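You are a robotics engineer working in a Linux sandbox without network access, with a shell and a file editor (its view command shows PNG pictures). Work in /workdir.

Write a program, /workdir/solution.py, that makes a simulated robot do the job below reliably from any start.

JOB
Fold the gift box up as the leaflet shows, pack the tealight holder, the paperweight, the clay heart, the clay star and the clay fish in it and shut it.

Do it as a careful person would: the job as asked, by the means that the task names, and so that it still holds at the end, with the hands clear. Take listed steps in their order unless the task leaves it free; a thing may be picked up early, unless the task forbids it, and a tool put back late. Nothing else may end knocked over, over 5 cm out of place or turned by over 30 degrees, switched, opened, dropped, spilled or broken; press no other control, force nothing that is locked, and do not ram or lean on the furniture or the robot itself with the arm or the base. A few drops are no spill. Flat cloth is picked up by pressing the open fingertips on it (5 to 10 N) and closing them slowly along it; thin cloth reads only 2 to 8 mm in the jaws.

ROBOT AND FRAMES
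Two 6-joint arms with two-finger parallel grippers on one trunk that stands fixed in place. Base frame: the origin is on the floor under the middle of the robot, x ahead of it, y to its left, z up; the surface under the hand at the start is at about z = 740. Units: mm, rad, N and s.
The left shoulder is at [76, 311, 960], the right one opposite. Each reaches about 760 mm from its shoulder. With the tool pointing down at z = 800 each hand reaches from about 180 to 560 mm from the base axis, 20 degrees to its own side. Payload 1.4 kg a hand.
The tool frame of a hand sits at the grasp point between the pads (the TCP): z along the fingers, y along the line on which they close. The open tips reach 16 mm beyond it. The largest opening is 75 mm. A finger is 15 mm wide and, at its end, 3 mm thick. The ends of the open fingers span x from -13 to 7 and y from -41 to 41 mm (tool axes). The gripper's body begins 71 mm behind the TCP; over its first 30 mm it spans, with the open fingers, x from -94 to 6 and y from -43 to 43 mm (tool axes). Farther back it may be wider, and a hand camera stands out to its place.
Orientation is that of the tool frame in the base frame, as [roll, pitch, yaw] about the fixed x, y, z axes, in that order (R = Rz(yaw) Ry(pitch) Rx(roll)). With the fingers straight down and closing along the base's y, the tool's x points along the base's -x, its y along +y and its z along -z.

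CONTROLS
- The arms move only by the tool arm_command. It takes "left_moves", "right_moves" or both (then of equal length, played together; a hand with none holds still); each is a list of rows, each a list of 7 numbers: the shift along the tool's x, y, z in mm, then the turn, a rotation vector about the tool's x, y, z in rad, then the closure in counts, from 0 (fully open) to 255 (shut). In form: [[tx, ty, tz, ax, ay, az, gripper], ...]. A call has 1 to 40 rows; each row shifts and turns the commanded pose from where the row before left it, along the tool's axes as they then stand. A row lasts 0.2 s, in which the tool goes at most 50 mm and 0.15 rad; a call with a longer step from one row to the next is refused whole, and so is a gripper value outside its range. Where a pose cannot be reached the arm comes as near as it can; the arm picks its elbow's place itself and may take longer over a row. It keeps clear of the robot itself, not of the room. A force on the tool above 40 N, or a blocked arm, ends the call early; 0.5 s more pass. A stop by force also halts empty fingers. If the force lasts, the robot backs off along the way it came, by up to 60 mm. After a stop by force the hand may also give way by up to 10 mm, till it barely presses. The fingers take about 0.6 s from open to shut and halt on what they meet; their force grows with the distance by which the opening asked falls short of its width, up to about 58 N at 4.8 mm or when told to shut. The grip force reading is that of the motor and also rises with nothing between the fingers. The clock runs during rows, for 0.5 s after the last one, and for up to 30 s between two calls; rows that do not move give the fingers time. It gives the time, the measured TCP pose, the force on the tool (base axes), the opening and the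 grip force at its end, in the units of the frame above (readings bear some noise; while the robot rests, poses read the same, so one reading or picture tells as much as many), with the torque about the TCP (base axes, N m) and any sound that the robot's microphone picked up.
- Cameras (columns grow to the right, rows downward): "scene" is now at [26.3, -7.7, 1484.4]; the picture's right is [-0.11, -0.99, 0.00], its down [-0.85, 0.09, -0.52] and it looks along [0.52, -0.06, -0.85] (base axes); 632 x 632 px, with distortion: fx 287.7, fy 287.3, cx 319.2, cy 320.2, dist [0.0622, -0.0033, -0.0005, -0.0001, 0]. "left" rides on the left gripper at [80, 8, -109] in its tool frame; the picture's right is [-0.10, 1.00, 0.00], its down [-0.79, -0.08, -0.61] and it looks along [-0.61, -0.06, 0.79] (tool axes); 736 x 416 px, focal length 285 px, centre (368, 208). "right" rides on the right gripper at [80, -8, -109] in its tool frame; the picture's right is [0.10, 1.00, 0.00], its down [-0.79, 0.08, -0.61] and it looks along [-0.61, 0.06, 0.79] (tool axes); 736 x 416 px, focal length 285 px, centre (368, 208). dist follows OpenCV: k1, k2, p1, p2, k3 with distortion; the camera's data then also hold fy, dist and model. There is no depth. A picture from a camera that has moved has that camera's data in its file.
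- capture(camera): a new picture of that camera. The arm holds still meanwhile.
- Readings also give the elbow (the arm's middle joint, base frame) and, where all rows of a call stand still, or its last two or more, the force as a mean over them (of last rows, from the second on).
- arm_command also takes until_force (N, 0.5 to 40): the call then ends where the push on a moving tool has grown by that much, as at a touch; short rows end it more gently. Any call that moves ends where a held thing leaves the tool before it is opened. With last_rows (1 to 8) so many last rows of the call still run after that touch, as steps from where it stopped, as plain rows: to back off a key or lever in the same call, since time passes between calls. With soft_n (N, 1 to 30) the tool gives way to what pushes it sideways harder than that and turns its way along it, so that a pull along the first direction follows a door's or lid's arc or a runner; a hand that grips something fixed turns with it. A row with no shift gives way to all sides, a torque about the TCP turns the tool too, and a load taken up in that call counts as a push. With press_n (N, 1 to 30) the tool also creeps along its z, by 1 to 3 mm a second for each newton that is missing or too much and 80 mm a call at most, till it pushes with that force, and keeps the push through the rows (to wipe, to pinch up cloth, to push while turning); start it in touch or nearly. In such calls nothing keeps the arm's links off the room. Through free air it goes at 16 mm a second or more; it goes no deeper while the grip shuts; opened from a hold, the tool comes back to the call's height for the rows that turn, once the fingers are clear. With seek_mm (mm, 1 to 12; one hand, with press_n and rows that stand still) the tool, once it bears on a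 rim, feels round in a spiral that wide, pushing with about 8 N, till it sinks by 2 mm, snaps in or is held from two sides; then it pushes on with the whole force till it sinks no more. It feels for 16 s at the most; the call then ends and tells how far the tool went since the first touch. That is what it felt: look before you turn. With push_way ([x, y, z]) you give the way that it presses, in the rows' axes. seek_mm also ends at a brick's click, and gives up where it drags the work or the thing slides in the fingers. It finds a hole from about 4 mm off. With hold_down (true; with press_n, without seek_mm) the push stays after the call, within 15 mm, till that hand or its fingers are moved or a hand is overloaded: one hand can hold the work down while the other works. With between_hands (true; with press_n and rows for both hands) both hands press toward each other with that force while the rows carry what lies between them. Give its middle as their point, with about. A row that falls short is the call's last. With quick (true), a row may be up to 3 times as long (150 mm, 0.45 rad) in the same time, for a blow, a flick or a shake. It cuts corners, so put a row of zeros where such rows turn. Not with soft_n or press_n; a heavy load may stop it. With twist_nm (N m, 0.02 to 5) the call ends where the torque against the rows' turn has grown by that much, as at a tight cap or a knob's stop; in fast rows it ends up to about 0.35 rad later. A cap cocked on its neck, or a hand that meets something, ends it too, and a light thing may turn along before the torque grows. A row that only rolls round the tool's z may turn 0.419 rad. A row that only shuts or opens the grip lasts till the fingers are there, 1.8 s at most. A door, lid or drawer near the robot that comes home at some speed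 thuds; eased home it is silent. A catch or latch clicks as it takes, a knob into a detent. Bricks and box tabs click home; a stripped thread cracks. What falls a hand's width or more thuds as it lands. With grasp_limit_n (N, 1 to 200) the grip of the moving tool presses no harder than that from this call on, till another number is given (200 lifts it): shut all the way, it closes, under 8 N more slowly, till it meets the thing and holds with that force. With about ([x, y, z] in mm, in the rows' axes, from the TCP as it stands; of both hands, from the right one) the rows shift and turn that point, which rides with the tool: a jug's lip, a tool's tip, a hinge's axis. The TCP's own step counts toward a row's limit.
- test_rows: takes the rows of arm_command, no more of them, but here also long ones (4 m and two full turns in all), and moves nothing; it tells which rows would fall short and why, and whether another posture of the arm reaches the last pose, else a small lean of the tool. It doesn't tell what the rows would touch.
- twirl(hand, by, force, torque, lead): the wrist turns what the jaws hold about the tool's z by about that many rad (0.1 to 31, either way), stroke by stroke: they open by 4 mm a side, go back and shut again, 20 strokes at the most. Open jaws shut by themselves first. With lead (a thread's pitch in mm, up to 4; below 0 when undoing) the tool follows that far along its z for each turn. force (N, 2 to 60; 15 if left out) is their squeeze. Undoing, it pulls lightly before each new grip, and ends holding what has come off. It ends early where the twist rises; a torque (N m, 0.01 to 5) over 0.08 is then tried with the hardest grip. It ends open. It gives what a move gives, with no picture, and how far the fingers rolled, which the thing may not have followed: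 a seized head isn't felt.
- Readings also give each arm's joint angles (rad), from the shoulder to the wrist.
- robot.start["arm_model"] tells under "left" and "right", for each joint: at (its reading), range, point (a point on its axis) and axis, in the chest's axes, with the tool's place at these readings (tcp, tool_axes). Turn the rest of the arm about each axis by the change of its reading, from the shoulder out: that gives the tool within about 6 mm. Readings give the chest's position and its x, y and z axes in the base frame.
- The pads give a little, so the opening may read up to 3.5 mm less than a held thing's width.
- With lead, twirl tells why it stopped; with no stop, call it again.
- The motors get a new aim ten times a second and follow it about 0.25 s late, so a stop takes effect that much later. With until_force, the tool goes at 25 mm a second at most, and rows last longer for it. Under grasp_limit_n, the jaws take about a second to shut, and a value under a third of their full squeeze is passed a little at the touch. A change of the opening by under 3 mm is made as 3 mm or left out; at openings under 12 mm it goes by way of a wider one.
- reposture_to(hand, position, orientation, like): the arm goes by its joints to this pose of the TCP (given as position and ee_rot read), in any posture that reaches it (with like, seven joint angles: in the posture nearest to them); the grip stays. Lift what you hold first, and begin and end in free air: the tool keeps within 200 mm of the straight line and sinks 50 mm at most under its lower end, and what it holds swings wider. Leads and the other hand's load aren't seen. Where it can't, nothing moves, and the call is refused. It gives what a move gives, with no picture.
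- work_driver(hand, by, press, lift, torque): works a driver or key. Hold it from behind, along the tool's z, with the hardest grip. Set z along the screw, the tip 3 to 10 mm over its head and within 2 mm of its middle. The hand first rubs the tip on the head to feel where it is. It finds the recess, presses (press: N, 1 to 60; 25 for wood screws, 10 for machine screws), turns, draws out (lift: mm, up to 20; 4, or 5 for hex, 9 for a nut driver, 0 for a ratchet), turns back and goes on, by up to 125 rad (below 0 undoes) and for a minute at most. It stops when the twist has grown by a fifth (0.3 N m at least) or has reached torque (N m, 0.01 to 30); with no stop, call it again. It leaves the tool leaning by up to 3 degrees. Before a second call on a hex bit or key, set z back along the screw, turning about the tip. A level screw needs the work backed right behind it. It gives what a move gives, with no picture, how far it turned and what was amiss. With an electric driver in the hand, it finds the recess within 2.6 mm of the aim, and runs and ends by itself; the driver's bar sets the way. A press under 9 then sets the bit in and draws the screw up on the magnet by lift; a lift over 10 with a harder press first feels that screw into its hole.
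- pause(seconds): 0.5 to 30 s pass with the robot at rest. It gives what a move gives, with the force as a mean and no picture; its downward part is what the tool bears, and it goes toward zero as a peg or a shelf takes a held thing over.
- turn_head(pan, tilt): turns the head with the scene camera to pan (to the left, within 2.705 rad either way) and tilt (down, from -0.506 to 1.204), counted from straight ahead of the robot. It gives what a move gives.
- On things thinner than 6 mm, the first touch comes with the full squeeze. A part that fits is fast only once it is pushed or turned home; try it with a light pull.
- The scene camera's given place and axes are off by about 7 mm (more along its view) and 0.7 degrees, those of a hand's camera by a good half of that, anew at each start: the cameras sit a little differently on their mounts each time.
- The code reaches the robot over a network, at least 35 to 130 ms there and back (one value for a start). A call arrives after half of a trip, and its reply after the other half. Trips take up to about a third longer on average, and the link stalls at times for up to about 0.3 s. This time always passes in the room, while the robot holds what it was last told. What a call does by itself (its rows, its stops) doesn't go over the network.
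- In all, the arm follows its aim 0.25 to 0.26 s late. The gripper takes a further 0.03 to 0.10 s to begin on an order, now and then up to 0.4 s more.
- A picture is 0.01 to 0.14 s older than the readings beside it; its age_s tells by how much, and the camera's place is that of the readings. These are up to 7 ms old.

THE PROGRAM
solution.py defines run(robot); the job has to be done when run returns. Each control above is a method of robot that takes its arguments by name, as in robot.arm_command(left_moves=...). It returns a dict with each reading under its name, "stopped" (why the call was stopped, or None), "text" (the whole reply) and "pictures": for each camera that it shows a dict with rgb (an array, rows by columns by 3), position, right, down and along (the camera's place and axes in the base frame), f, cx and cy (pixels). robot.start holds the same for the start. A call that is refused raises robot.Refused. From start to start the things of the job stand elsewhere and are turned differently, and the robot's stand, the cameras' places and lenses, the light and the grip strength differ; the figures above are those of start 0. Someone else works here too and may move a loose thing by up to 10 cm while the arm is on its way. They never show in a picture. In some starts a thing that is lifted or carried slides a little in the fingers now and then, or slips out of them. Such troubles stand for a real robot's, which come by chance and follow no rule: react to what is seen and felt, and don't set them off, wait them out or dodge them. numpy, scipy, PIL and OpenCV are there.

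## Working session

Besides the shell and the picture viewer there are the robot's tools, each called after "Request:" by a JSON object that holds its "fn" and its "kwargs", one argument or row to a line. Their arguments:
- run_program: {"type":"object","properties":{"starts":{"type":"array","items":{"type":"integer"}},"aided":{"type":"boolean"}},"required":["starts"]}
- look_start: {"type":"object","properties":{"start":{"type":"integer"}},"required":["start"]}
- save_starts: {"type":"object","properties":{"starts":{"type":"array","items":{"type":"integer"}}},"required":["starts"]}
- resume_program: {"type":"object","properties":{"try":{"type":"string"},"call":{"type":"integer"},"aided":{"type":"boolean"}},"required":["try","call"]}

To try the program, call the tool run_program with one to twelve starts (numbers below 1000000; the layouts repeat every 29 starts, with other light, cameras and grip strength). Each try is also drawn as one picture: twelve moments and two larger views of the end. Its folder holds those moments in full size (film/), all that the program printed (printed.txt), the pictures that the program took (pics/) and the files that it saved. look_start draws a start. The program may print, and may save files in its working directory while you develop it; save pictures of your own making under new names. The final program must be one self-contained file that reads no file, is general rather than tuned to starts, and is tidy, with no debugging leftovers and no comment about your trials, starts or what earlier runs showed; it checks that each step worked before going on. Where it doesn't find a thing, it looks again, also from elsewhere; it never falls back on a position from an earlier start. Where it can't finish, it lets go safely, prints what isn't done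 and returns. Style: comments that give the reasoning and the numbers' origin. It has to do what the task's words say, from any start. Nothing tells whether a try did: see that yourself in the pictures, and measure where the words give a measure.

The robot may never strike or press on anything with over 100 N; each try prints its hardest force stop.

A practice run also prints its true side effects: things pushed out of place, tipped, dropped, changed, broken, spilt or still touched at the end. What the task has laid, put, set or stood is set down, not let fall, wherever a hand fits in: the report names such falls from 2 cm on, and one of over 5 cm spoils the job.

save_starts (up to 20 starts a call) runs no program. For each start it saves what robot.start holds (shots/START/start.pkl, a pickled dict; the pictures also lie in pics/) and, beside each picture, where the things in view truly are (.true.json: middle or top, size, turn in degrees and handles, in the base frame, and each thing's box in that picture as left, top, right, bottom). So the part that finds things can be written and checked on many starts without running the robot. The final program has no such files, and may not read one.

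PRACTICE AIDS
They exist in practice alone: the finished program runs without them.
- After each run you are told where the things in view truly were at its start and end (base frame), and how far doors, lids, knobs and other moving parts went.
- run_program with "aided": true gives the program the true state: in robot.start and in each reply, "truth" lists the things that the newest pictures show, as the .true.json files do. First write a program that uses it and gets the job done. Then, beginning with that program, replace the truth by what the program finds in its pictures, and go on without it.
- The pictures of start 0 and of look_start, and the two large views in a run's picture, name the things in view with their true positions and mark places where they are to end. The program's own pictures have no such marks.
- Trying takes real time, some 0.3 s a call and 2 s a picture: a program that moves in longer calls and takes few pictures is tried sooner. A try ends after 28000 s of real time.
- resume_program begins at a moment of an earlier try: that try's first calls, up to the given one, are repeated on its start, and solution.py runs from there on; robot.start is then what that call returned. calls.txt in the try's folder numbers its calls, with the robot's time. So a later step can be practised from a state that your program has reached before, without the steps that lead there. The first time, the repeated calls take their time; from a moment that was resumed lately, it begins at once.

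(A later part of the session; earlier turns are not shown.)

```bash
cd /workdir && cat src/1core.py
```

```text
import re
from collections import namedtuple
from functools import partial
from itertools import product

import cv2
import numpy as np
from scipy.ndimage import maximum_filter1d
from scipy.optimize import least_squares
from scipy.spatial.distance import cdist
from scipy.spatial.transform import Rotation

TABLE = 740.0
HANDS = ("left", "right")
UP = np.array([0, 0, 1.0])
inv, norm = np.linalg.inv, np.linalg.norm


class Trouble(Exception):
    """A step cannot be done or did not go as planned."""


# ---------------------------------------------------------------- geometry

def turn(vector):
    return Rotation.from_rotvec(np.asarray(vector, float)).as_matrix()


def turn_of(matrix):
    return Rotation.from_matrix(matrix[:3, :3]).as_rotvec()


def about(axis, degrees):
    return turn(np.radians(degrees) * np.eye(3)["xyz".index(axis)])


def frame(axes=np.eye(3), origin=(0, 0, 0)):
    pose = np.eye(4)
    pose[:3, :3] = axes
    pose[:3, 3] = origin
    return pose


def small(x):
    return frame(turn(x[3:6]), x[:3])


def carry(pose, points):
    return np.asarray(points, float) @ pose[:3, :3].T + pose[:3, 3]


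def unit(vector):
    vector = np.asarray(vector, float)
    return vector / norm(vector, axis=-1, keepdims=True)


def on_table(x, y, yaw):
    return frame(turn([0, 0, yaw]), [x, y, TABLE])


def yaw_of(pose):
    return np.arctan2(pose[1, 0], pose[0, 0])


def between(a, b, share):
    return frame(a[:3, :3] @ turn(share * turn_of(a[:3, :3].T @ b[:3, :3])),
                 a[:3, 3] + share * (b[:3, 3] - a[:3, 3]))


def stance(facing, lean_x=0.0, lean_y=0.0):
    """Tool axes with the fingers down and the tool's x toward the azimuth `facing`;
    the wrist then leans toward +x and +y by the given degrees."""
    return about("y", lean_x) @ about("x", -lean_y) @ about("z", facing) @ np.diag([1.0, -1.0, -1.0])


# -------------------------------------------------------------------- arms

# The fingertip as the hand cameras show it (tool axes): 11 mm wide, 2.7 mm thick.
TIP_FRONT, TIP_BACK, TIP_Z, TIP_THICK = 6.5, -4.8, 14.8, 2.7
TIP = np.array([1, 0, TIP_Z])
OPEN = 75.0


def hand_balls(opening):
    """Balls (x, y, z, radius; tool axes) that cover a hand, measured in the other hand's pictures."""
    finger = np.array([(1, 1.5, 9, 6), (-3, 3, -4, 10), (-9, 6, -22, 16), (-10, 14, -44, 18), (-38, 14, -47, 17),
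                       (-8, 16, -62, 18), (-41, 16, -62, 18), (-74, 16, -62, 18)]) + [0, opening / 2, 0, 0]
    body = [(x, y, -76, 21) for x in (-76, -44, -12) for y in (-25, 25)] \
        + [(-44, 0, z, 34) for z in (-105, -135, -165, -195)] \
        + [(x, 0, -122, 9) for x in (5, 25, 45, 65)] + [(87, 0, -121, 23)]
    return np.vstack([finger, finger * [1, -1, 1, 1], body])


def apart(a, b):
    """The least distance between two sets of balls."""
    return (cdist(a[:, :3], b[:, :3]) - a[:, 3:] - b[:, 3]).min(initial=999)


# One row's aim: the tool's true pose, the opening, and the push (N, and N mm about the TCP).
Aim = namedtuple("Aim", "pose opening push", defaults=(None, np.zeros(6)))


class Arm:
    """One arm: the maker's kinematics, and corrections fitted to the hand camera's pictures."""

    JOINTS = [0, 1, 3, 4, 5, 6]      # the third reading belongs to no joint
    # Expected size of each correction: joint zeros, base shift and turn, camera
    # shift and turn, sag per N m of gravity, and play.
    SPREAD = np.r_[.02, .015, .015, .06, .04, .05, [12] * 3, [.012] * 3, [3] * 3, [.005] * 3,
                   .0001, .0006, .0006, .0015, .0015, .0001, [.001] * 6]
    STIFFNESS = np.array([80, 80, 80, 10, 10, 10.])      # N m a rad, from pressing on the table
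    LEAD = 112                       # mm; an aim much farther ahead counts as a blocked arm
    USUAL = np.r_[[0] * 18, 0, .0004, .0004, .0036, .0022, 0, 0, 0, 0, .002, .002, 0]

    def __init__(self, start, name):
        self.name = name
        self.side = 1 if name == "left" else -1
        model = start["arm_model"][name]
        chest = frame(np.array(start["chest axes"]).T, start["chest position"])
        self.at, self.limits, points, axes = (np.array(model[key], float)[self.JOINTS]
                                              for key in ("at", "range", "point", "axis"))
        self.limits[2, 0] = .42      # with a straighter elbow the arm lags by centimetres and seconds
        self.points, self.axes = carry(chest, points), unit(axes) @ chest[:3, :3].T
        self.tool = chest @ frame(turn(turn_of(np.array(model["tool_axes"]).T)), model["tcp"])
        s = self.side
        self.given_mount = frame(turn(turn_of(np.array([[-.0975 * s, -.787, -.6092],
                                                        [.9952, -.0771 * s, -.0596 * s],
                                                        [0, -.6121, .7907]]))), [80.15, 7.8 * s, -109.3])
        self.fix = self.USUAL.copy()
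        self.push = np.zeros(6)
        self.read(start)
        self.command = self.reading
        self.aim = self.pose
        self.aim_joints = self.joints
        self.opening = self.gap

    def read(self, reply):
        self.joints = np.array(reply[self.name + "_joint angles"], float)[self.JOINTS]
        self.reading = frame(Rotation.from_euler("xyz", reply[self.name + "_ee_rot"]).as_matrix(),
                             reply[self.name + "_position"])
        self.gap = reply[self.name + "_finger_gap"]
        self.force = np.array(reply[self.name + "_ft_force"], float)
        self.squeeze = reply[self.name + "_finger_force"]

    def chain(self, joints):
        """The tool's pose by the maker's model, with each joint's place and axis."""
        pose, points, axes = np.eye(4), [], []
        for point, axis, r in zip(self.points, self.axes, turn(self.axes * (joints - self.at)[:, None])):
            points.append(pose[:3, :3] @ point + pose[:3, 3])
            axes.append(pose[:3, :3] @ axis)
            pose = pose @ frame(r, point - r @ point)
        return pose @ self.tool, np.array(points), np.array(axes)

    def gravity(self, joints, push=np.zeros(6)):
        """The load on each joint (N m): gravity, from rough link masses, less the tool's push."""
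        tool, p, axes = self.chain(joints)
        centres = np.array([p[0], (p[1] + p[2]) / 2, (p[2] + p[3]) / 2, p[4], p[5], (p[5] + tool[:3, 3]) / 2])
        weights = np.triu(np.tile(9.81e-3 * np.array([0, 1.4, 1.0, .45, .4, .7]), (6, 1)))
        levers = weights @ centres - weights.sum(1)[:, None] * p
        return levers[:, 0] * axes[:, 1] - levers[:, 1] * axes[:, 0] \
            - (np.cross(axes, tool[:3, 3] - p) @ push[:3] + axes @ push[3:]) / 1000

    def bend(self, joints, fix, torque=None):
        torque = self.gravity(joints) if torque is None else torque
        return fix[:6] + fix[18:24] * torque + fix[24:30] * np.tanh(torque / .1)

    def seat(self, fix):
        return frame(origin=self.points[0]) @ small(fix[6:12]) @ frame(origin=-self.points[0])

    def true_pose(self, joints, fix=None, torque=None):
        fix = self.fix if fix is None else fix
        return self.seat(fix) @ self.chain(joints + self.bend(joints, fix, torque))[0]

    @property
    def pose(self):
        """Where the tool truly is. The pose reading is finer than the joint readings."""
        return self.true_pose(self.joints, torque=self.gravity(self.joints, self.push)) \
            @ inv(self.chain(self.joints)[0]) @ self.reading

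    @property
    def mount(self):
        return self.given_mount @ small(self.fix[12:18])

    def solve(self, goal, seed=None, push=np.zeros(6)):
        """Joint readings at which the tool truly is at goal, and by how many mm they miss it."""
        joints = np.array([0, .8, 1.3, .8, 1.57, 0]) if seed is None else seed.copy()
        goal = inv(self.seat(self.fix)) @ goal
        for step in range(50):
            if step < 3 or step % 4 == 0:
                bend = self.bend(joints, self.fix, self.gravity(joints, push))
            tool, points, axes = self.chain(joints + bend)
            miss = np.r_[goal[:3, 3] - tool[:3, 3], 200 * turn_of(goal[:3, :3] @ tool[:3, :3].T)]
            if norm(miss) < .03:
                break
            slope = np.vstack([np.cross(axes, tool[:3, 3] - points).T, 200 * axes.T])
            change = np.linalg.solve(slope.T @ slope + (10 + miss @ miss / 2) * np.eye(6), slope.T @ miss)
            joints = np.clip(joints + change, *self.limits.T)
        return joints, norm(miss)

    def wind_up(self, joints, push):
        """How far the joints' aims must lead for the soft arm to give that push."""
        tool, points, axes = self.chain(joints)
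        torque = np.cross(axes, tool[:3, 3] - points) @ push[:3] + axes @ push[3:]
        lead = torque / 1000 / self.STIFFNESS
        return lead * min(1, self.LEAD / (norm(lead @ np.cross(axes, tool[:3, 3] - points)) + 1e-9))

    def make_up(self, extra, aim, most, plane):
        """The further push (N), at most `most`, that makes up what the fingertips miss of an aim.
        Both count only in a plane, given as the matrix that projects onto it."""
        tool, points, axes = self.chain(self.joints)
        levers = np.cross(axes, carry(tool, TIP) - points) @ plane
        give = levers.T @ (levers / (1000 * self.STIFFNESS[:, None]))      # mm a newton
        extra = extra + .8 * np.linalg.solve(give + np.eye(3), plane @ self.miss(aim))
        return extra * min(1, most / (norm(extra) + 1e-9))

    def miss(self, aim):
        return carry(aim.pose, TIP) - carry(self.pose, TIP)

    def balls(self, joints, opening):
        """Balls that cover the hand, the wrist and the forearm."""
        tool, p, _ = self.chain(joints + self.bend(joints, self.fix))
        hand = hand_balls(opening)
        arm = [p[2] + s * (p[3] - p[2]) for s in np.linspace(0, 1, 7)] + [p[4], (p[3] + p[4]) / 2]
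        centres = carry(self.seat(self.fix), np.vstack([carry(tool, hand[:, :3]), arm]))
        return np.c_[centres, np.r_[hand[:, 3], [50] * 9]]

    def room(self, joints):
        """By how many mm a posture keeps off the joints' limits, a stretched elbow and the robot's own
        front. That front is at x = 157 up to z = 915, and the robot keeps even an open hand off it."""
        limits = np.minimum(joints - self.limits[:, 0], self.limits[:, 1] - joints) @ np.diag([100, 100, 45, 100, 100, 100])
        hand = hand_balls(OPEN)
        x, _, z = carry(self.chain(joints)[0], hand[:, :3]).T - hand[:, 3]
        return min(*limits, np.maximum(x - 157, z - 915).min())


def pushing(aim, extra):
    """The Aim with a further push at the fingertips."""
    return aim._replace(push=aim.push + np.r_[extra, np.cross(aim.pose[:3, :3] @ TIP, extra)])


def closure(opening):
    return float(np.clip(255 * (1 - opening / OPEN), 0, 255))


class Rig:
    """Moves the hands through true poses and keeps the readings."""

    def __init__(self, robot):
        self.robot = robot
        self.arms = {name: Arm(robot.start, name) for name in HANDS}
        self.left, self.right = self.arms["left"], self.arms["right"]
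        self.reply = robot.start

    def take(self, reply):
        self.reply = reply
        for arm in self.arms.values():
            arm.read(reply)
        odd = [l for l in reply["text"].split("\n") if not l.startswith(("time", "left_", "right_", "chest", "head", "left joints", "right joints", "stops so", "stopped in"))]  # DEV
        if odd or reply["stopped"]: log("  !!", reply["time"], reply["stopped"], odd)  # DEV

    def rows(self, aims):
        """The rows that take each arm to its Aim. The robot allows 50 mm and 0.15 rad a row."""
        goals, rows = {}, []
        for arm, aim in aims.items():
            arm.aim, arm.opening, arm.push = aim
            arm.aim_joints, miss = arm.solve(arm.aim, arm.aim_joints, arm.push)
            if miss > 1: log("  !! miss", arm.name, round(miss, 1), arm.aim_joints.round(2))  # DEV
            goals[arm] = arm.chain(arm.aim_joints + arm.wind_up(arm.aim_joints, arm.push))[0]
        near = apart(*[a.balls(a.aim_joints, a.opening) for a in self.arms.values()]); self.nearest = min(near, getattr(self, "nearest", 999))  # DEV
        ways = [inv(arm.command) @ goal for arm, goal in goals.items()]
        for left in range(int(max(max(norm(way[:3, 3]) / 49, norm(turn_of(way)) / .148) for way in ways)) + 1, 0, -1):
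            rows.append({})
            for arm, goal in goals.items():
                way = inv(arm.command) @ goal
                row = np.r_[way[:3, 3], turn_of(way)] / left
                arm.command = arm.command @ small(row)
                rows[-1][arm.name + "_moves"] = [*row.tolist(), closure(arm.opening)]
        return rows

    def play(self, tracks, carrying=False, **options):
        """Runs lists of Aims together, one list an arm."""
        steps = [{arm: track[min(index, len(track) - 1)] for arm, track in tracks.items()}
                 for index in range(max(map(len, tracks.values())))]
        rows = [(index, row) for index, aims in enumerate(steps) for row in self.rows(aims)]
        for first in range(0, len(rows), 40):
            part = [row for _, row in rows[first:first + 40]]
            self.take(self.robot.arm_command(**{key: [row[key] for row in part] for key in part[0]}, **options))
            stopped = self.reply["stopped"] or ""
            if not stopped and "out of reach" not in self.reply["text"]:
                continue
            # The robot's own aims have left ours: after a stop, those of both hands are where the hands are.
            wanted = {arm: Aim(arm.aim, arm.opening, arm.push) for arm in self.arms.values()}
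            for arm in self.arms.values() if stopped else tracks:
                arm.command, arm.aim, arm.aim_joints, arm.push = arm.reading, arm.pose, arm.joints, np.zeros(6)
            if carrying or "left the tool" not in stopped:
                raise Trouble(stopped or "a pose was out of reach")
            # Card that yields between the jaws counts as a lost load, so the pushes are built up again.
            index = rows[min(first + int(re.search(r"row (\d+)", stopped).group(1)), len(rows)) - 1][0]
            self.play({arm: self.track(arm, aim, 9) for arm, aim in {**wanted, **steps[index]}.items()}, **options)
            return self.play({arm: [aims[arm] for aims in steps[index:]] for arm in tracks}, **options)

    @staticmethod
    def track(arm, goals, step=25.0):
        """Rows of at most `step` mm, and a third as many newtons, from the arm's aim through Aims."""
        rows, last = [], Aim(arm.aim, arm.opening, arm.push)
        for goal in goals if isinstance(goals, list) else [goals]:
            goal = goal._replace(opening=last.opening) if goal.opening is None else goal
            way = inv(last.pose) @ goal.pose
            count = int(np.ceil(max(.5, norm(way[:3, 3]) / step, norm(goal.push[:3] - last.push[:3]) / (step / 3),
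                                    norm(turn_of(way)) / min(.13, step / 100))))
            rows += [Aim(between(last.pose, goal.pose, s), goal.opening, last.push + s * (goal.push - last.push))
                     for s in np.arange(1, count + 1) / count]
            last = goal
        return rows

    def move(self, arm, goals, step=25.0, **options):
        self.play({arm: self.track(arm, goals, step)}, **options)

    def steer(self, arm, aims, most, crease, step=8):
        """Goes through pushing Aims. The card never resists quite as foreseen, so what the fingertips
        miss across the crease is made up by a further push of at most `most` N."""
        extra, across = np.zeros(3), np.eye(3) - np.outer(crease, crease)
        for aim in aims:
            for _ in range(3):
                self.move(arm, pushing(aim, extra), step)
                note(self, "steer", arm, aim, extra)  # DEV
                spent, extra = norm(extra) > most - .1, arm.make_up(extra, aim, most, across)
                if spent or norm(across @ arm.miss(aim)) < 6:
                    break

    def wait(self, seconds):
        self.take(self.robot.pause(seconds=seconds))

    def picture(self, camera):
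        reply = self.robot.capture(camera=camera)
        keep(self, camera, reply)  # DEV
        return reply["pictures"][camera]
```

```bash
cd /workdir && cat src/2see.py
```

```text
# ------------------------------------------------------------------ the box

# Box frame: origin under the middle of the floor, y toward the double front wall,
# x toward the far side. All sizes are measured on the flat blank.
CARD = 2.7
SIDE_X, SIDE_EDGE, EAR_Y, EAR_END = 96.5, 147.6, 83.3, 142.5
WALL_Y, TOP_Y, INNER_Y, INNER_EDGE = 86.7, 137.7, 144.5, 192.8
LID_END, FLAP_EDGE, WING_X, WING_EDGE = -300.8, -344.2, 92.3, 135.1

HALF_OUTLINE = [
    [(0, INNER_EDGE), (38, INNER_EDGE)], [(40, 195.8), (69, 195.8)], [(71, INNER_EDGE), (91, INNER_EDGE), (93.8, 145)],
    [(99, EAR_END), (135.6, EAR_END), (145.7, 122.4), (145.7, 84)], [(SIDE_EDGE, 83), (SIDE_EDGE, -83)],
    [(145.7, -84), (145.7, -122.4), (135.6, -EAR_END), (104, -EAR_END)],
    [(109.9, -152), (124, -170), (WING_EDGE, -191.6), (WING_EDGE, -278), (92.7, -294.9)],
    [(87.3, -302), (75.7, FLAP_EDGE), (0, FLAP_EDGE)], [(36, 77.1), (73, 77.1), (73, 81.5), (36, 81.5), (36, 77.1)]]


def blank_outline():
    """Points every 4 mm along the flat blank's outline and slots, with their outward normals."""
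    points, normals = [], []
    for line in HALF_OUTLINE:
        for a, b in zip(np.array(line[:-1], float), np.array(line[1:], float)):
            length = norm(b - a)
            along, count = (b - a) / length, int((length - 3) // 4)
            for i in range(count):
                x, y = a + along * (2 + (i + .5) / count * (length - 4))
                points += [(x, y, CARD), (-x, y, CARD)]
                normals += [(-along[1], along[0], 0), (along[1], along[0], 0)]
    return np.array(points), np.array(normals)


OUTLINE, OUTWARD = blank_outline()

# A panel: what it hangs on, the middle of its crease, the way it extends when flat, and its corners.
Panel = namedtuple("Panel", "parent hinge out corners")


def panel_table():
    def strip(parent, y, half, end, end_half):
        return Panel(parent, (0, y), (0, np.sign(y)), [(-half, y), (half, y), (end_half, end), (-end_half, end)])

    panels = {"front": strip("floor", WALL_Y, 96, TOP_Y, 96), "top": strip("front", TOP_Y, 96, INNER_Y, 94),
              "inner": strip("top", INNER_Y, 93.8, INNER_EDGE, 91), "back": strip("floor", -WALL_Y, 96, -TOP_Y, 96),
              "lid": strip("back", -TOP_Y, WING_X, LID_END, WING_X), "flap": strip("lid", LID_END, 87.3, FLAP_EDGE, 75.7)}
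    for name, sx in (("far", 1), ("near", -1)):
        panels[name + " side"] = Panel("floor", (sx * SIDE_X, 0), (sx, 0), np.array(
            [(SIDE_X, -EAR_Y), (SIDE_EDGE, -EAR_Y), (SIDE_EDGE, EAR_Y), (SIDE_X, EAR_Y)]) * [sx, 1])
        panels[name + " wing"] = Panel("lid", (sx * WING_X, -235), (sx, 0), np.array(
            [(WING_X, -142), (109.9, -152), (124, -170), (WING_EDGE, -191.6), (WING_EDGE, -278), (WING_X, -295)]) * [sx, 1])
        for end, sy in (("front", 1), ("back", -1)):
            panels[f"{name} {end} ear"] = Panel(name + " side", (sx * 122, sy * EAR_Y), (0, sy), np.array(
                [(99, EAR_Y), (145.7, EAR_Y), (145.7, 122.4), (135.6, EAR_END), (99, EAR_END)]) * [sx, sy])
    panels["floor"] = Panel(None, (0, 0), (0, 0), [(-SIDE_X, -WALL_Y), (SIDE_X, -WALL_Y), (SIDE_X, WALL_Y), (-SIDE_X, WALL_Y)])
    return {name: Panel(parent, np.r_[hinge, CARD / 2], np.r_[out, 0.], np.c_[corners, np.full(len(corners), CARD / 2)])
            for name, (parent, hinge, out, corners) in panels.items()}


PANELS = panel_table()


def panel_pose(name, angles):
    """What the folds (degrees, by panel) do to a panel's points, in the box frame."""
    parent, hinge, out, _ = PANELS[name]
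    if parent is None:
        return np.eye(4)
    axes = turn(np.radians(angles[name]) * np.cross(out, UP))
    return panel_pose(parent, angles) @ frame(axes, hinge - axes @ hinge)


def length_of(name):
    panel = PANELS[name]
    return ((panel.corners - panel.hinge) @ panel.out).max()


def underside(name, reach, along=0.0, **angles):
    """A point on a panel's outer face, `reach` from its crease and `along` it; the way that the panel
    extends; and the way into it. Panels that are not named lie flat."""
    panel, pose = PANELS[name], panel_pose(name, {**dict.fromkeys(PANELS, 0), **angles})
    point = panel.hinge * [1, 1, 0] + reach * panel.out + along * np.abs(np.cross(panel.out, UP))
    return carry(pose, point), pose[:3, :3] @ panel.out, pose[:3, 2]


def rims(angles):
    """Points every 12 mm along the rims of all panels."""
    corners = [carry(panel_pose(name, angles), panel.corners) for name, panel in PANELS.items()]
    return np.vstack([np.linspace(a, b, int(norm(b - a) / 12) + 2) for c in corners for a, b in zip(c, np.roll(c, 1, 0))])


# ----------------------------------------------------------------- pictures

# The logarithms of red and of blue over green, less those of the table.
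TINTS = {"table": (0, 0), "card": (.3, -.45), "clay fish": (-.2, .19), "tealight holder": (.18, -.19),
         "paperweight": (-.18, -.42), "clay heart": (.82, -.37), "clay star": (.25, -.8)}


class View:
    """A picture, its lens, and the pose of its camera (columns: right, down, along)."""

    def __init__(self, picture, camera=None):
        self.picture = picture
        axes = np.column_stack([picture[key] for key in ("right", "down", "along")])
        self.camera = frame(turn(turn_of(axes)), picture["position"]) if camera is None else camera
        self.rgb = cv2.GaussianBlur(picture["rgb"].astype(np.float32), (0, 0), .7)
        red, blue = self.rgb[..., 0], self.rgb[..., 2]
        # Brown card is warm and the blue table cold, whatever the light.
        self.warmth = (red - blue) / (red + blue + 60)
        self.brown = red - .6 * blue
        # Colours are told apart beside the table's own, which takes the camera's colour cast out.
        green = self.rgb[..., 1]
        tint = np.log((self.rgb[..., ::2] + 6) / (green[..., None] + 6))
        cold = (self.warmth < -.06) & (blue > green)
        tint -= np.median(tint[cold], 0) if cold.sum() > 5000 else (-.15, .12)
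        nearest = norm(tint[..., None, :] - np.array(list(TINTS.values())), axis=-1).argmin(-1)
        self.shows = {name: nearest == i for i, name in enumerate(TINTS)}
        self.shows["tealight holder"] &= green > .6 * np.median(green[self.shows["table"] | cold])      # not the black hands
        self.card, self.table = self.shows["card"], self.shows["table"]

    def pixels(self, points, camera=None):
        camera, lens = self.camera if camera is None else camera, self.picture
        d = (points - camera[:3, 3]) @ camera[:3, :3]
        depth = np.maximum(d[..., 2], 1)
        x, y = d[..., 0] / depth, d[..., 1] / depth
        if "dist" in lens:
            k1, k2, p1, p2, k3 = lens["dist"]
            r = np.minimum(x * x + y * y, 4)
            grow = 1 + r * (k1 + r * (k2 + r * k3))
            x, y = (x * grow + 2 * p1 * x * y + p2 * (r + 2 * x * x),
                    y * grow + 2 * p2 * x * y + p1 * (r + 2 * y * y))
        return np.stack([lens["f"] * x + lens["cx"], lens.get("fy", lens["f"]) * y + lens["cy"]], -1) - .5

    def normals(self, points, along, outward, camera=None):
        """Pixels of edge points and the edges' outward normals in the picture."""
        at = self.pixels(points, camera)
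        tangent = self.pixels(points + along, camera) - at
        normal = unit(np.c_[tangent[:, 1], -tangent[:, 0]] + 1e-9)
        return at, normal * np.where(np.sum(normal * (self.pixels(points + outward, camera) - at), 1) < 0, -1, 1)[:, None]


def sample(image, pixels):
    """The image at these pixels (rows by columns by 2); NaN outside it."""
    pixels = np.clip(pixels, -9, 9999).astype(np.float32)
    return cv2.remap(image, pixels[..., 0], pixels[..., 1], cv2.INTER_LINEAR, borderValue=(np.nan,) * 3)


def peak(values, index):
    """The fraction of a step by which each row's true peak lies beside index."""
    rows = np.arange(len(index))
    a, b, c = values[rows, index - 1], values[rows, index], values[rows, index + 1]
    return np.clip(.5 * (a - c) / np.minimum(a - 2 * b + c, -1e-6), -1, 1)


def outline_edges(view, camera, reach):
    """Where card meets table within reach (pixels) of the outline, for a camera pose in the box frame."""
    at, normal = view.normals(OUTLINE, np.cross([0, 0, 1], OUTWARD), OUTWARD, camera)
    steps = np.arange(-reach - 3, reach + 3.1, .5)
    line = at[:, None] + normal[:, None] * steps[:, None]
    warmth, brown = sample(view.warmth, line), sample(view.brown, line)
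    inside, outside = warmth[:, :-12], np.minimum(warmth[:, 12:], warmth[:, 9:-3])
    slope, steps = np.nan_to_num(brown[:, 4:-8] - brown[:, 8:-4]), steps[6:-6]
    score = slope * (inside > .03) * (outside < 0) * (inside - outside > .13) * (1 - .3 * np.abs(steps) / reach)
    best = np.clip(score.argmax(1), 1, len(steps) - 2)
    return at + normal * (steps[best] + .5 * peak(slope, best))[:, None], normal, score.max(1) > 6


def fit_outline(view, camera, reaches):
    """The camera's pose in the box frame from the flat blank's outline.
    Returns it with its 6 x 6 weight, the number of edge points that agree and their scatter."""
    scale = np.array([30, 30, 30, .1, .1, .1])
    for reach in reaches:
        edges, normal, found = outline_edges(view, camera, reach)
        if found.sum() < 30:
            return camera, None, 0, 9.0
        fit = least_squares(lambda x: np.r_[np.sum((view.pixels(OUTLINE[found], camera @ small(x)) - edges[found])
                                                   * normal[found], 1), x / scale],
                            np.zeros(6), loss="cauchy", f_scale=max(.5, reach / 6), x_scale=scale, max_nfev=15)
        camera = camera @ small(fit.x)
    good = fit.fun[:-6][np.abs(fit.fun[:-6]) < 1.2]
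    return camera, fit.jac.T @ fit.jac, len(good), float(np.sqrt(np.mean(good ** 2))) if len(good) else 9.0


def search_outline(view, camera, degrees):
    """The camera's pose in the box frame when it may be turned by that many degrees from the one given."""
    inside, outside = (np.nan_to_num(cv2.GaussianBlur(m.astype(np.float32), (0, 0), 3))
                       for m in (view.warmth > .06, view.warmth < -.06))
    grid = np.radians(np.arange(-degrees, degrees + .1, 1.5))
    tries = [camera @ frame(turn([a, b, c])) for a in grid for b in grid for c in grid[::2]]
    a, b = (np.array([view.pixels(OUTLINE[::3] + d * OUTWARD[::3], c) for c in tries]) for d in (-7, 7))
    score = np.nan_to_num(sample(inside, a) * sample(outside, b)).sum(1)
    fits = [fit_outline(view, tries[i], (20, 12, 6, 3, 3)) for i in np.argsort(-score)[:12:3]]
    return max(fits, key=lambda fit: fit[2] / (fit[3] + .15))


def table_map(view, image, xs, ys, z=TABLE):
    """The image laid onto the level z: rows along xs, columns along ys."""
    x, y = np.meshgrid(xs, ys, indexing="ij")
    return sample(image, view.pixels(np.stack([x, y, np.full_like(x, z)], -1)))


def find_blank(view):
    """The flat blank's pose by the scene camera's given pose, and that camera's true pose beside it."""
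    cell = 4.0
    xs, ys = np.arange(-200, 1200, cell), np.arange(-800, 900, cell)
    warmth = np.nan_to_num(table_map(view, view.warmth, xs, ys))
    level = np.clip(warmth / .08, -1, 1).astype(np.float32)
    best, half = (-np.inf,), 100
    for yaw in np.radians(np.arange(-180, 180, 3)):
        pattern = np.zeros((2 * half + 1,) * 2, np.float32)
        for offset, value in ((-20, 1), (-7, 1), (7, -1), (20, -1)):
            cells = np.round((OUTLINE + offset * OUTWARD) @ turn([0, 0, yaw]).T / cell).astype(int) + half
            np.add.at(pattern, (cells[:, 0], cells[:, 1]), value)
        _, score, _, (column, row) = cv2.minMaxLoc(cv2.matchTemplate(level, pattern, cv2.TM_CCORR))
        best = max(best, (score, xs[row + half], ys[column + half], yaw))
    camera, _, count, scatter = fit_outline(view, inv(on_table(*best[1:])) @ view.camera, (8, 5, 3, 3))
    if count < 200 or scatter > .5:
        return None
    seen = view.camera @ inv(camera)
    box = on_table(seen[0, 3], seen[1, 3], yaw_of(seen))
    return box, box @ camera


def finger_outline(gap):
    """Points and directions along both fingertips' outlines, as a hand camera sees them."""
    corners = np.array([(TIP_FRONT, 6.0, -3.5), (TIP_FRONT, TIP_THICK, TIP_Z), (TIP_FRONT, 0, TIP_Z),
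                        (TIP_BACK, 0, TIP_Z + .2), (-27.7, 0, -13.4)]) + [0, gap / 2, 0]
    shares = (np.linspace(.05, .9, 14), np.linspace(.3, .7, 5), np.linspace(.2, .8, 6), np.linspace(.1, .8, 12))
    points = np.vstack([a + np.outer(s, b - a) for a, b, s in zip(corners, corners[1:], shares)])
    along = np.vstack([np.tile(unit(b - a), (len(s), 1)) for a, b, s in zip(corners, corners[1:], shares)])
    return np.vstack([points, points * [1, -1, 1]]), np.vstack([along, along * [-1, 1, -1]])


def finger_edges(views, mount, gap):
    """The fingertips' outlines. They stand still in a hand's pictures, so the median shows them best."""
    grey = np.log(np.median([view.picture["rgb"].mean(2) for view in views], 0) + 10).astype(np.float32)
    points, along = finger_outline(gap)
    at = views[0].pixels(points, mount)
    tangent = views[0].pixels(points + along, mount) - at
    normal = unit(np.c_[-tangent[:, 1], tangent[:, 0]])
    shifts = np.stack(np.meshgrid(*[np.arange(-24, 25.)] * 2), -1).reshape(-1, 1, 2)
    steps = np.arange(-3.5, 3.6, .25)
    for finger in np.split(np.arange(len(points)), 2):
        here, out = at[finger], 1.5 * normal[finger]
        contrast = np.minimum(sample(grey, here + shifts + out) - sample(grey, here + shifts - out), .7)
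        here = here + shifts[np.nan_to_num(contrast).sum(1).argmax()]
        light = np.exp(sample(grey, here[:, None] + normal[finger][:, None] * steps[:, None]))
        rise = light[:, 4:] - light[:, :-4]
        weight = np.maximum(rise - .5 * rise.max(1, keepdims=True), 0) + 1e-9
        at[finger] = here + normal[finger] * (weight @ steps[2:-2] / weight.sum(1))[:, None]
    return points, at, normal


class Sighting:
    """One true pose of a hand camera, with the readings at that moment."""

    def __init__(self, arm, camera, weight):
        self.joints, self.torque = arm.joints, arm.gravity(arm.joints)
        self.rounding = inv(arm.chain(arm.joints)[0]) @ arm.reading
        self.camera = camera
        # Edge points err by 0.5 px as they share their errors; the joints' play adds 0.4 mm and 0.1 degrees.
        spread = inv(weight) * .5 ** 2 + np.diag(np.square([.4] * 3 + [.0018] * 3))
        self.whiten = inv(np.linalg.cholesky(spread))

    def miss(self, arm, fix):
        way = inv(self.camera) @ arm.true_pose(self.joints, fix, self.torque) @ self.rounding \
            @ arm.given_mount @ small(fix[12:18])
        return self.whiten @ np.r_[way[:3, 3], turn_of(way)]


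def fit_arm(arm, sightings, view=None, fingers=None):
    """Fits the arm's corrections; returns each sighting's miss in standard deviations."""
    def misses(x):
        fix = arm.USUAL + x * arm.SPREAD
        parts = [s.miss(arm, fix) for s in sightings]
        if fingers is not None:
            points, edges, normal = fingers
            parts.append(np.sum((view.pixels(points, arm.given_mount @ small(fix[12:18])) - edges) * normal, 1) / .8)
        # Soft bounds keep one bad picture from spoiling the fit.
        r = np.concatenate(parts)
        return np.r_[r / (1 + (r / 4) ** 2) ** .25, x]

    fit = least_squares(misses, (arm.fix - arm.USUAL) / arm.SPREAD, max_nfev=20, ftol=1e-4)
    arm.fix = arm.USUAL + fit.x * arm.SPREAD
    arm.aim = arm.true_pose(arm.aim_joints)
    return np.array([np.sqrt(np.mean(s.miss(arm, arm.fix) ** 2)) for s in sightings])


class Table:
    """The table top and the leaflet that stands on it, from a scene picture of the flat blank."""

    XS, YS = np.arange(100, 1100, 3.0), np.arange(-900, 900, 3.0)

    def __init__(self, view, box):
        def mapped(mask):
            return (table_map(view, mask.astype(np.float32), self.XS, self.YS) > .5).astype(np.uint8)

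        blue = cv2.morphologyEx(mapped(view.table), cv2.MORPH_OPEN, np.ones((5, 5)))
        blank = np.zeros_like(blue)
        cv2.fillConvexPoly(blank, cv2.convexHull(self.cells(carry(box, OUTLINE + 6 * OUTWARD)).astype(np.int32)), 1)
        parts = cv2.connectedComponents(blue | blank)[1]
        own = (parts == parts[blank > 0][0]) & (blue > 0)
        self.rim = cv2.convexHull(cv2.findNonZero(own.astype(np.uint8)))
        top = cv2.fillConvexPoly(np.zeros_like(blue), self.rim, 1)
        # What hides the table beyond the blank's middle, and is wider than an item, is the leaflet.
        items = mapped(cv2.dilate(sum(view.shows[name] for name in ITEMS if name != "tealight holder").astype(np.uint8), np.ones((3, 3))))
        hidden = top & ~(blue | blank | items) & (self.XS > box[0, 3])[:, None]
        hidden = cv2.morphologyEx(hidden, cv2.MORPH_OPEN, np.ones((1, 30)))
        hidden &= cv2.dilate(cv2.morphologyEx(top & ~blue & ~blank, cv2.MORPH_OPEN, np.ones((25, 60))), np.ones((9, 9)))
        self.leaflet, self.half_width = on_table(2000, 0, 0), 0
        xs, ys = self.XS[hidden.argmax(0)][hidden.any(0)], self.YS[hidden.any(0)]
        if len(ys) > 50:
            # Its foot is the straight line that most of the hidden part's near border follows.
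            lines = [np.polyfit(ys[[i, i + 40]], xs[[i, i + 40]], 1) for i in range(0, len(ys) - 40, 3)]
            foot = max((np.abs(np.polyval(line, ys) - xs) < 5 + 50 * min(0, .3 - abs(line[0])) for line in lines), key=np.sum)
            line, middle = np.polyfit(ys[foot], xs[foot], 1), (ys[foot][0] + ys[foot][-1]) / 2
            self.leaflet = on_table(np.polyval(line, middle), middle, -np.arctan(line[0]))
            # It is an A3 sheet; what is not seen of its width may be on either side.
            self.half_width = max(np.ptp(ys[foot]) / 2, 425 - np.ptp(ys[foot]) / 2)

    def cells(self, points):
        return (np.asarray(points, float)[..., 1::-1] - [self.YS[0], self.XS[0]]) / 3

    def inside(self, point):
        """How many mm a point lies within the table's edge."""
        return 3 * cv2.pointPolygonTest(self.rim, tuple(self.cells(point)), True)

    def off_leaflet(self, balls):
        """By how many mm balls stay before or beside the leaflet, which leans back by 30 degrees."""
        x, y, z = carry(inv(self.leaflet), balls[:, :3]).T
        return (np.maximum(.46 * z - .89 * x, np.abs(y) - self.half_width) - balls[:, 3]).min()


# The items' heights (mm) and areas (square mm), in the order of packing.
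ITEMS = {"clay fish": (16, 1400), "tealight holder": (19, 2370), "paperweight": (18, 1880),
         "clay heart": (16, 1430), "clay star": (16, 1200)}
Item = namedtuple("Item", "middle footprint")


def find_item(view, name, allowed, level=TABLE):
    """An item's middle and footprint (points around that middle), or None. `allowed` tells where it can be.
    A picture shows an item's flanks too; its footprint is what its outline covers both low and high."""
    height, area = ITEMS[name]
    mask = cv2.morphologyEx(view.shows[name].astype(np.uint8), cv2.MORPH_OPEN, np.ones((3, 3)))
    mask = cv2.morphologyEx(mask, cv2.MORPH_CLOSE, np.ones((3, 3)))
    cv2.drawContours(mask, cv2.findContours(mask, cv2.RETR_EXTERNAL, cv2.CHAIN_APPROX_SIMPLE)[0], -1, 1, -1)
    xs, ys = np.arange(120, 950, 1.5), np.arange(-750, 750, 1.5)
    low, high = (table_map(view, mask.astype(np.float32), xs, ys, level + share * height) > .5 for share in (.15, .85))
    count, parts, stats, middles = cv2.connectedComponentsWithStats((low & high).astype(np.uint8))
    found = []
    for i in range(1, count):
        middle = np.array([xs[0] + 1.5 * middles[i, 1], ys[0] + 1.5 * middles[i, 0], level])
        size = stats[i, 4] * 1.5 ** 2 / area
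        if .35 < size < 1.6 and max(stats[i, 2:4]) * 1.5 < 85 and allowed(middle):
            rows, columns = np.nonzero(parts == i)
            found.append((abs(np.log(size)), i, Item(middle, np.c_[xs[rows], ys[columns]] - middle[:2])))
    return min(found)[2] if found else None


class Tracker:
    """Finds the box's pose and folds by drawing it and comparing the drawing with a picture.
    The comparison is on brownness: none on the table, much on lying card, less on standing card."""

    FINE = 3         # the drawing's pixels to one of the picture

    def __init__(self, view, box):
        self.view = view
        near = view.pixels(carry(box, [(x, y, z) for x in (-200, 200) for y in (-400, 250) for z in (0, 110)]))
        self.corner = np.maximum(near.min(0).astype(int), 0)
        window = np.s_[self.corner[1]:int(near[:, 1].max()), self.corner[0]:int(near[:, 0].max())]
        card, table = view.card[window], view.table[window]
        self.seen = sum(weight * (image - np.median(image[table])) / (np.percentile(image[card], 70) - np.median(image[table]))
                        for weight, image in ((.6, view.brown[window]), (.4, view.warmth[window]))).astype(np.float32)
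        # The robot, the items and the room say nothing about the box; the blurred rim of the card does.
        self.known = cv2.morphologyEx((card | table).astype(np.uint8), cv2.MORPH_CLOSE, np.ones((5, 5))) > 0
        self.fine = cv2.resize(self.seen, None, fx=self.FINE, fy=self.FINE)

    @staticmethod
    def solids(angles):
        return [carry(panel_pose(name, angles), np.vstack([panel.corners + side * CARD / 2 * UP for side in (-1, 1)]))
                for name, panel in PANELS.items()]

    def paint(self, box, angles):
        """A picture of panel numbers, and how bright each panel is likely to be."""
        labels, solids = np.zeros(self.fine.shape, np.uint8), [carry(box, solid) for solid in self.solids(angles)]
        eye, shades = self.view.camera[:3, 3], np.zeros(len(solids) + 1)
        # Seen from above, the higher panel hides the lower, and of two walls the nearer hides the farther.
        middles = np.array([solid.mean(0) for solid in solids])
        for i in np.argsort(middles[:, 2] - .04 * norm((middles - eye)[:, :2], axis=1)):
            at = (self.view.pixels(solids[i]) - self.corner + .5) * self.FINE - .5
            cv2.fillConvexPoly(labels, cv2.convexHull(np.round(at * 16).astype(np.int32)), int(i) + 1, shift=4)
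            normal = unit(solids[i][len(solids[i]) // 2] - solids[i][0])
            shades[i + 1] = .6 + .4 * np.clip(normal[2] * np.sign(normal @ (eye - solids[i][0])), -.3, 1)
        return labels, shades

    def shrink(self, drawing):
        return cv2.resize(drawing.astype(np.float32), self.seen.shape[::-1], interpolation=cv2.INTER_AREA)

    def locate(self, box, angles):
        """The pose, within 160 mm and 36 degrees of the one given, at which the box's outline matches best."""
        half, steps = 110, 4.0 * np.arange(-150, 151)
        xs, ys = box[0, 3] + steps, box[1, 3] + steps
        level = np.nan_to_num(table_map(self.view, self.view.card.astype(np.float32) - self.view.table, xs, ys))
        shape, (column, row) = np.zeros(self.view.card.shape, np.float32), self.corner
        shape[row:row + self.seen.shape[0], column:column + self.seen.shape[1]] = self.shrink(self.paint(box, angles)[0] > 0)
        shape = np.nan_to_num(table_map(self.view, shape, xs[40:-40], ys[40:-40]))
        pattern, best = shape - cv2.GaussianBlur(shape, (0, 0), 4), (-np.inf,)
        for degrees in np.arange(-36, 37, 1.5):
            turned = cv2.warpAffine(pattern, cv2.getRotationMatrix2D((half, half), degrees, 1), pattern.shape)
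            _, score, _, (column, row) = cv2.minMaxLoc(cv2.matchTemplate(level, turned, cv2.TM_CCORR))
            best = max(best, (score, xs[row + half], ys[column + half], yaw_of(box) + np.radians(degrees)))
        return on_table(*best[1:])

    def misses(self, box, angles, shades=None):
        """The drawing less the picture. Unless given, the panels' shades are drawn toward those seen."""
        labels, likely = self.paint(box, angles)
        if shades is None:
            on = (labels > 0) & np.kron(self.known, np.ones((self.FINE,) * 2, bool))
            count, total = (np.bincount(labels[on], w, len(likely)) for w in (None, self.fine[on]))
            shades = np.clip((total + 300 * likely) / (count + 300), likely - .2, likely + .2) * (likely > 0)
        drawing = self.shrink(shades.astype(np.float32)[labels])
        return (cv2.GaussianBlur(drawing, (0, 0), .95) - self.seen)[self.known], shades

    def cost(self, state):
        return np.log1p((self.misses(*state)[0] / .25) ** 2).sum()

    def misfit(self, box, angles):
        """The share of the picture on and around the box that contradicts the drawing."""
        around = cv2.dilate(self.shrink(self.paint(box, angles)[0] > 0), np.ones((9, 9)))[self.known] > .5
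        return np.sum(np.abs(self.misses(box, angles)[0][around]) > .55) / (around.sum() + 200)

    def refine(self, box, angles, loose):
        """Fits the pose, and the angles of the loose panels, by Gauss-Newton steps."""
        def moved(x):
            return box @ frame(turn([0, 0, x[2] / 200]), [x[0], x[1], 0]), \
                {**angles, **{name: angles[name] + 1.5 * d for name, d in zip(loose, x[3:])}}

        for _ in range(4):
            miss, shades = self.misses(box, angles)
            slope = np.array([self.misses(*moved(x), shades)[0] - self.misses(*moved(-x), shades)[0]
                              for x in np.eye(3 + len(loose))]) / 2
            weighted = slope / (1 + (miss / .25) ** 2)
            step = np.linalg.solve(weighted @ slope.T + .01 * np.eye(len(slope)), -weighted @ miss)
            box, angles = moved(np.clip(step, -4, 4))
        return box, angles

    def fit(self, box, angles, guesses):
        """The pose and the folds that suit the picture best. Each guess gives the angles of some panels;
        the first and the last differ most."""
        folds = [{**angles, **guess} for guess in guesses]
        box, best = min(((self.locate(box, fold), fold) for fold in folds[::max(1, len(folds) - 1)]), key=self.cost)
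        box = self.refine(box, best, [])[0]
        return self.refine(*min(((box, fold) for fold in folds), key=self.cost), list(guesses[0]))
```

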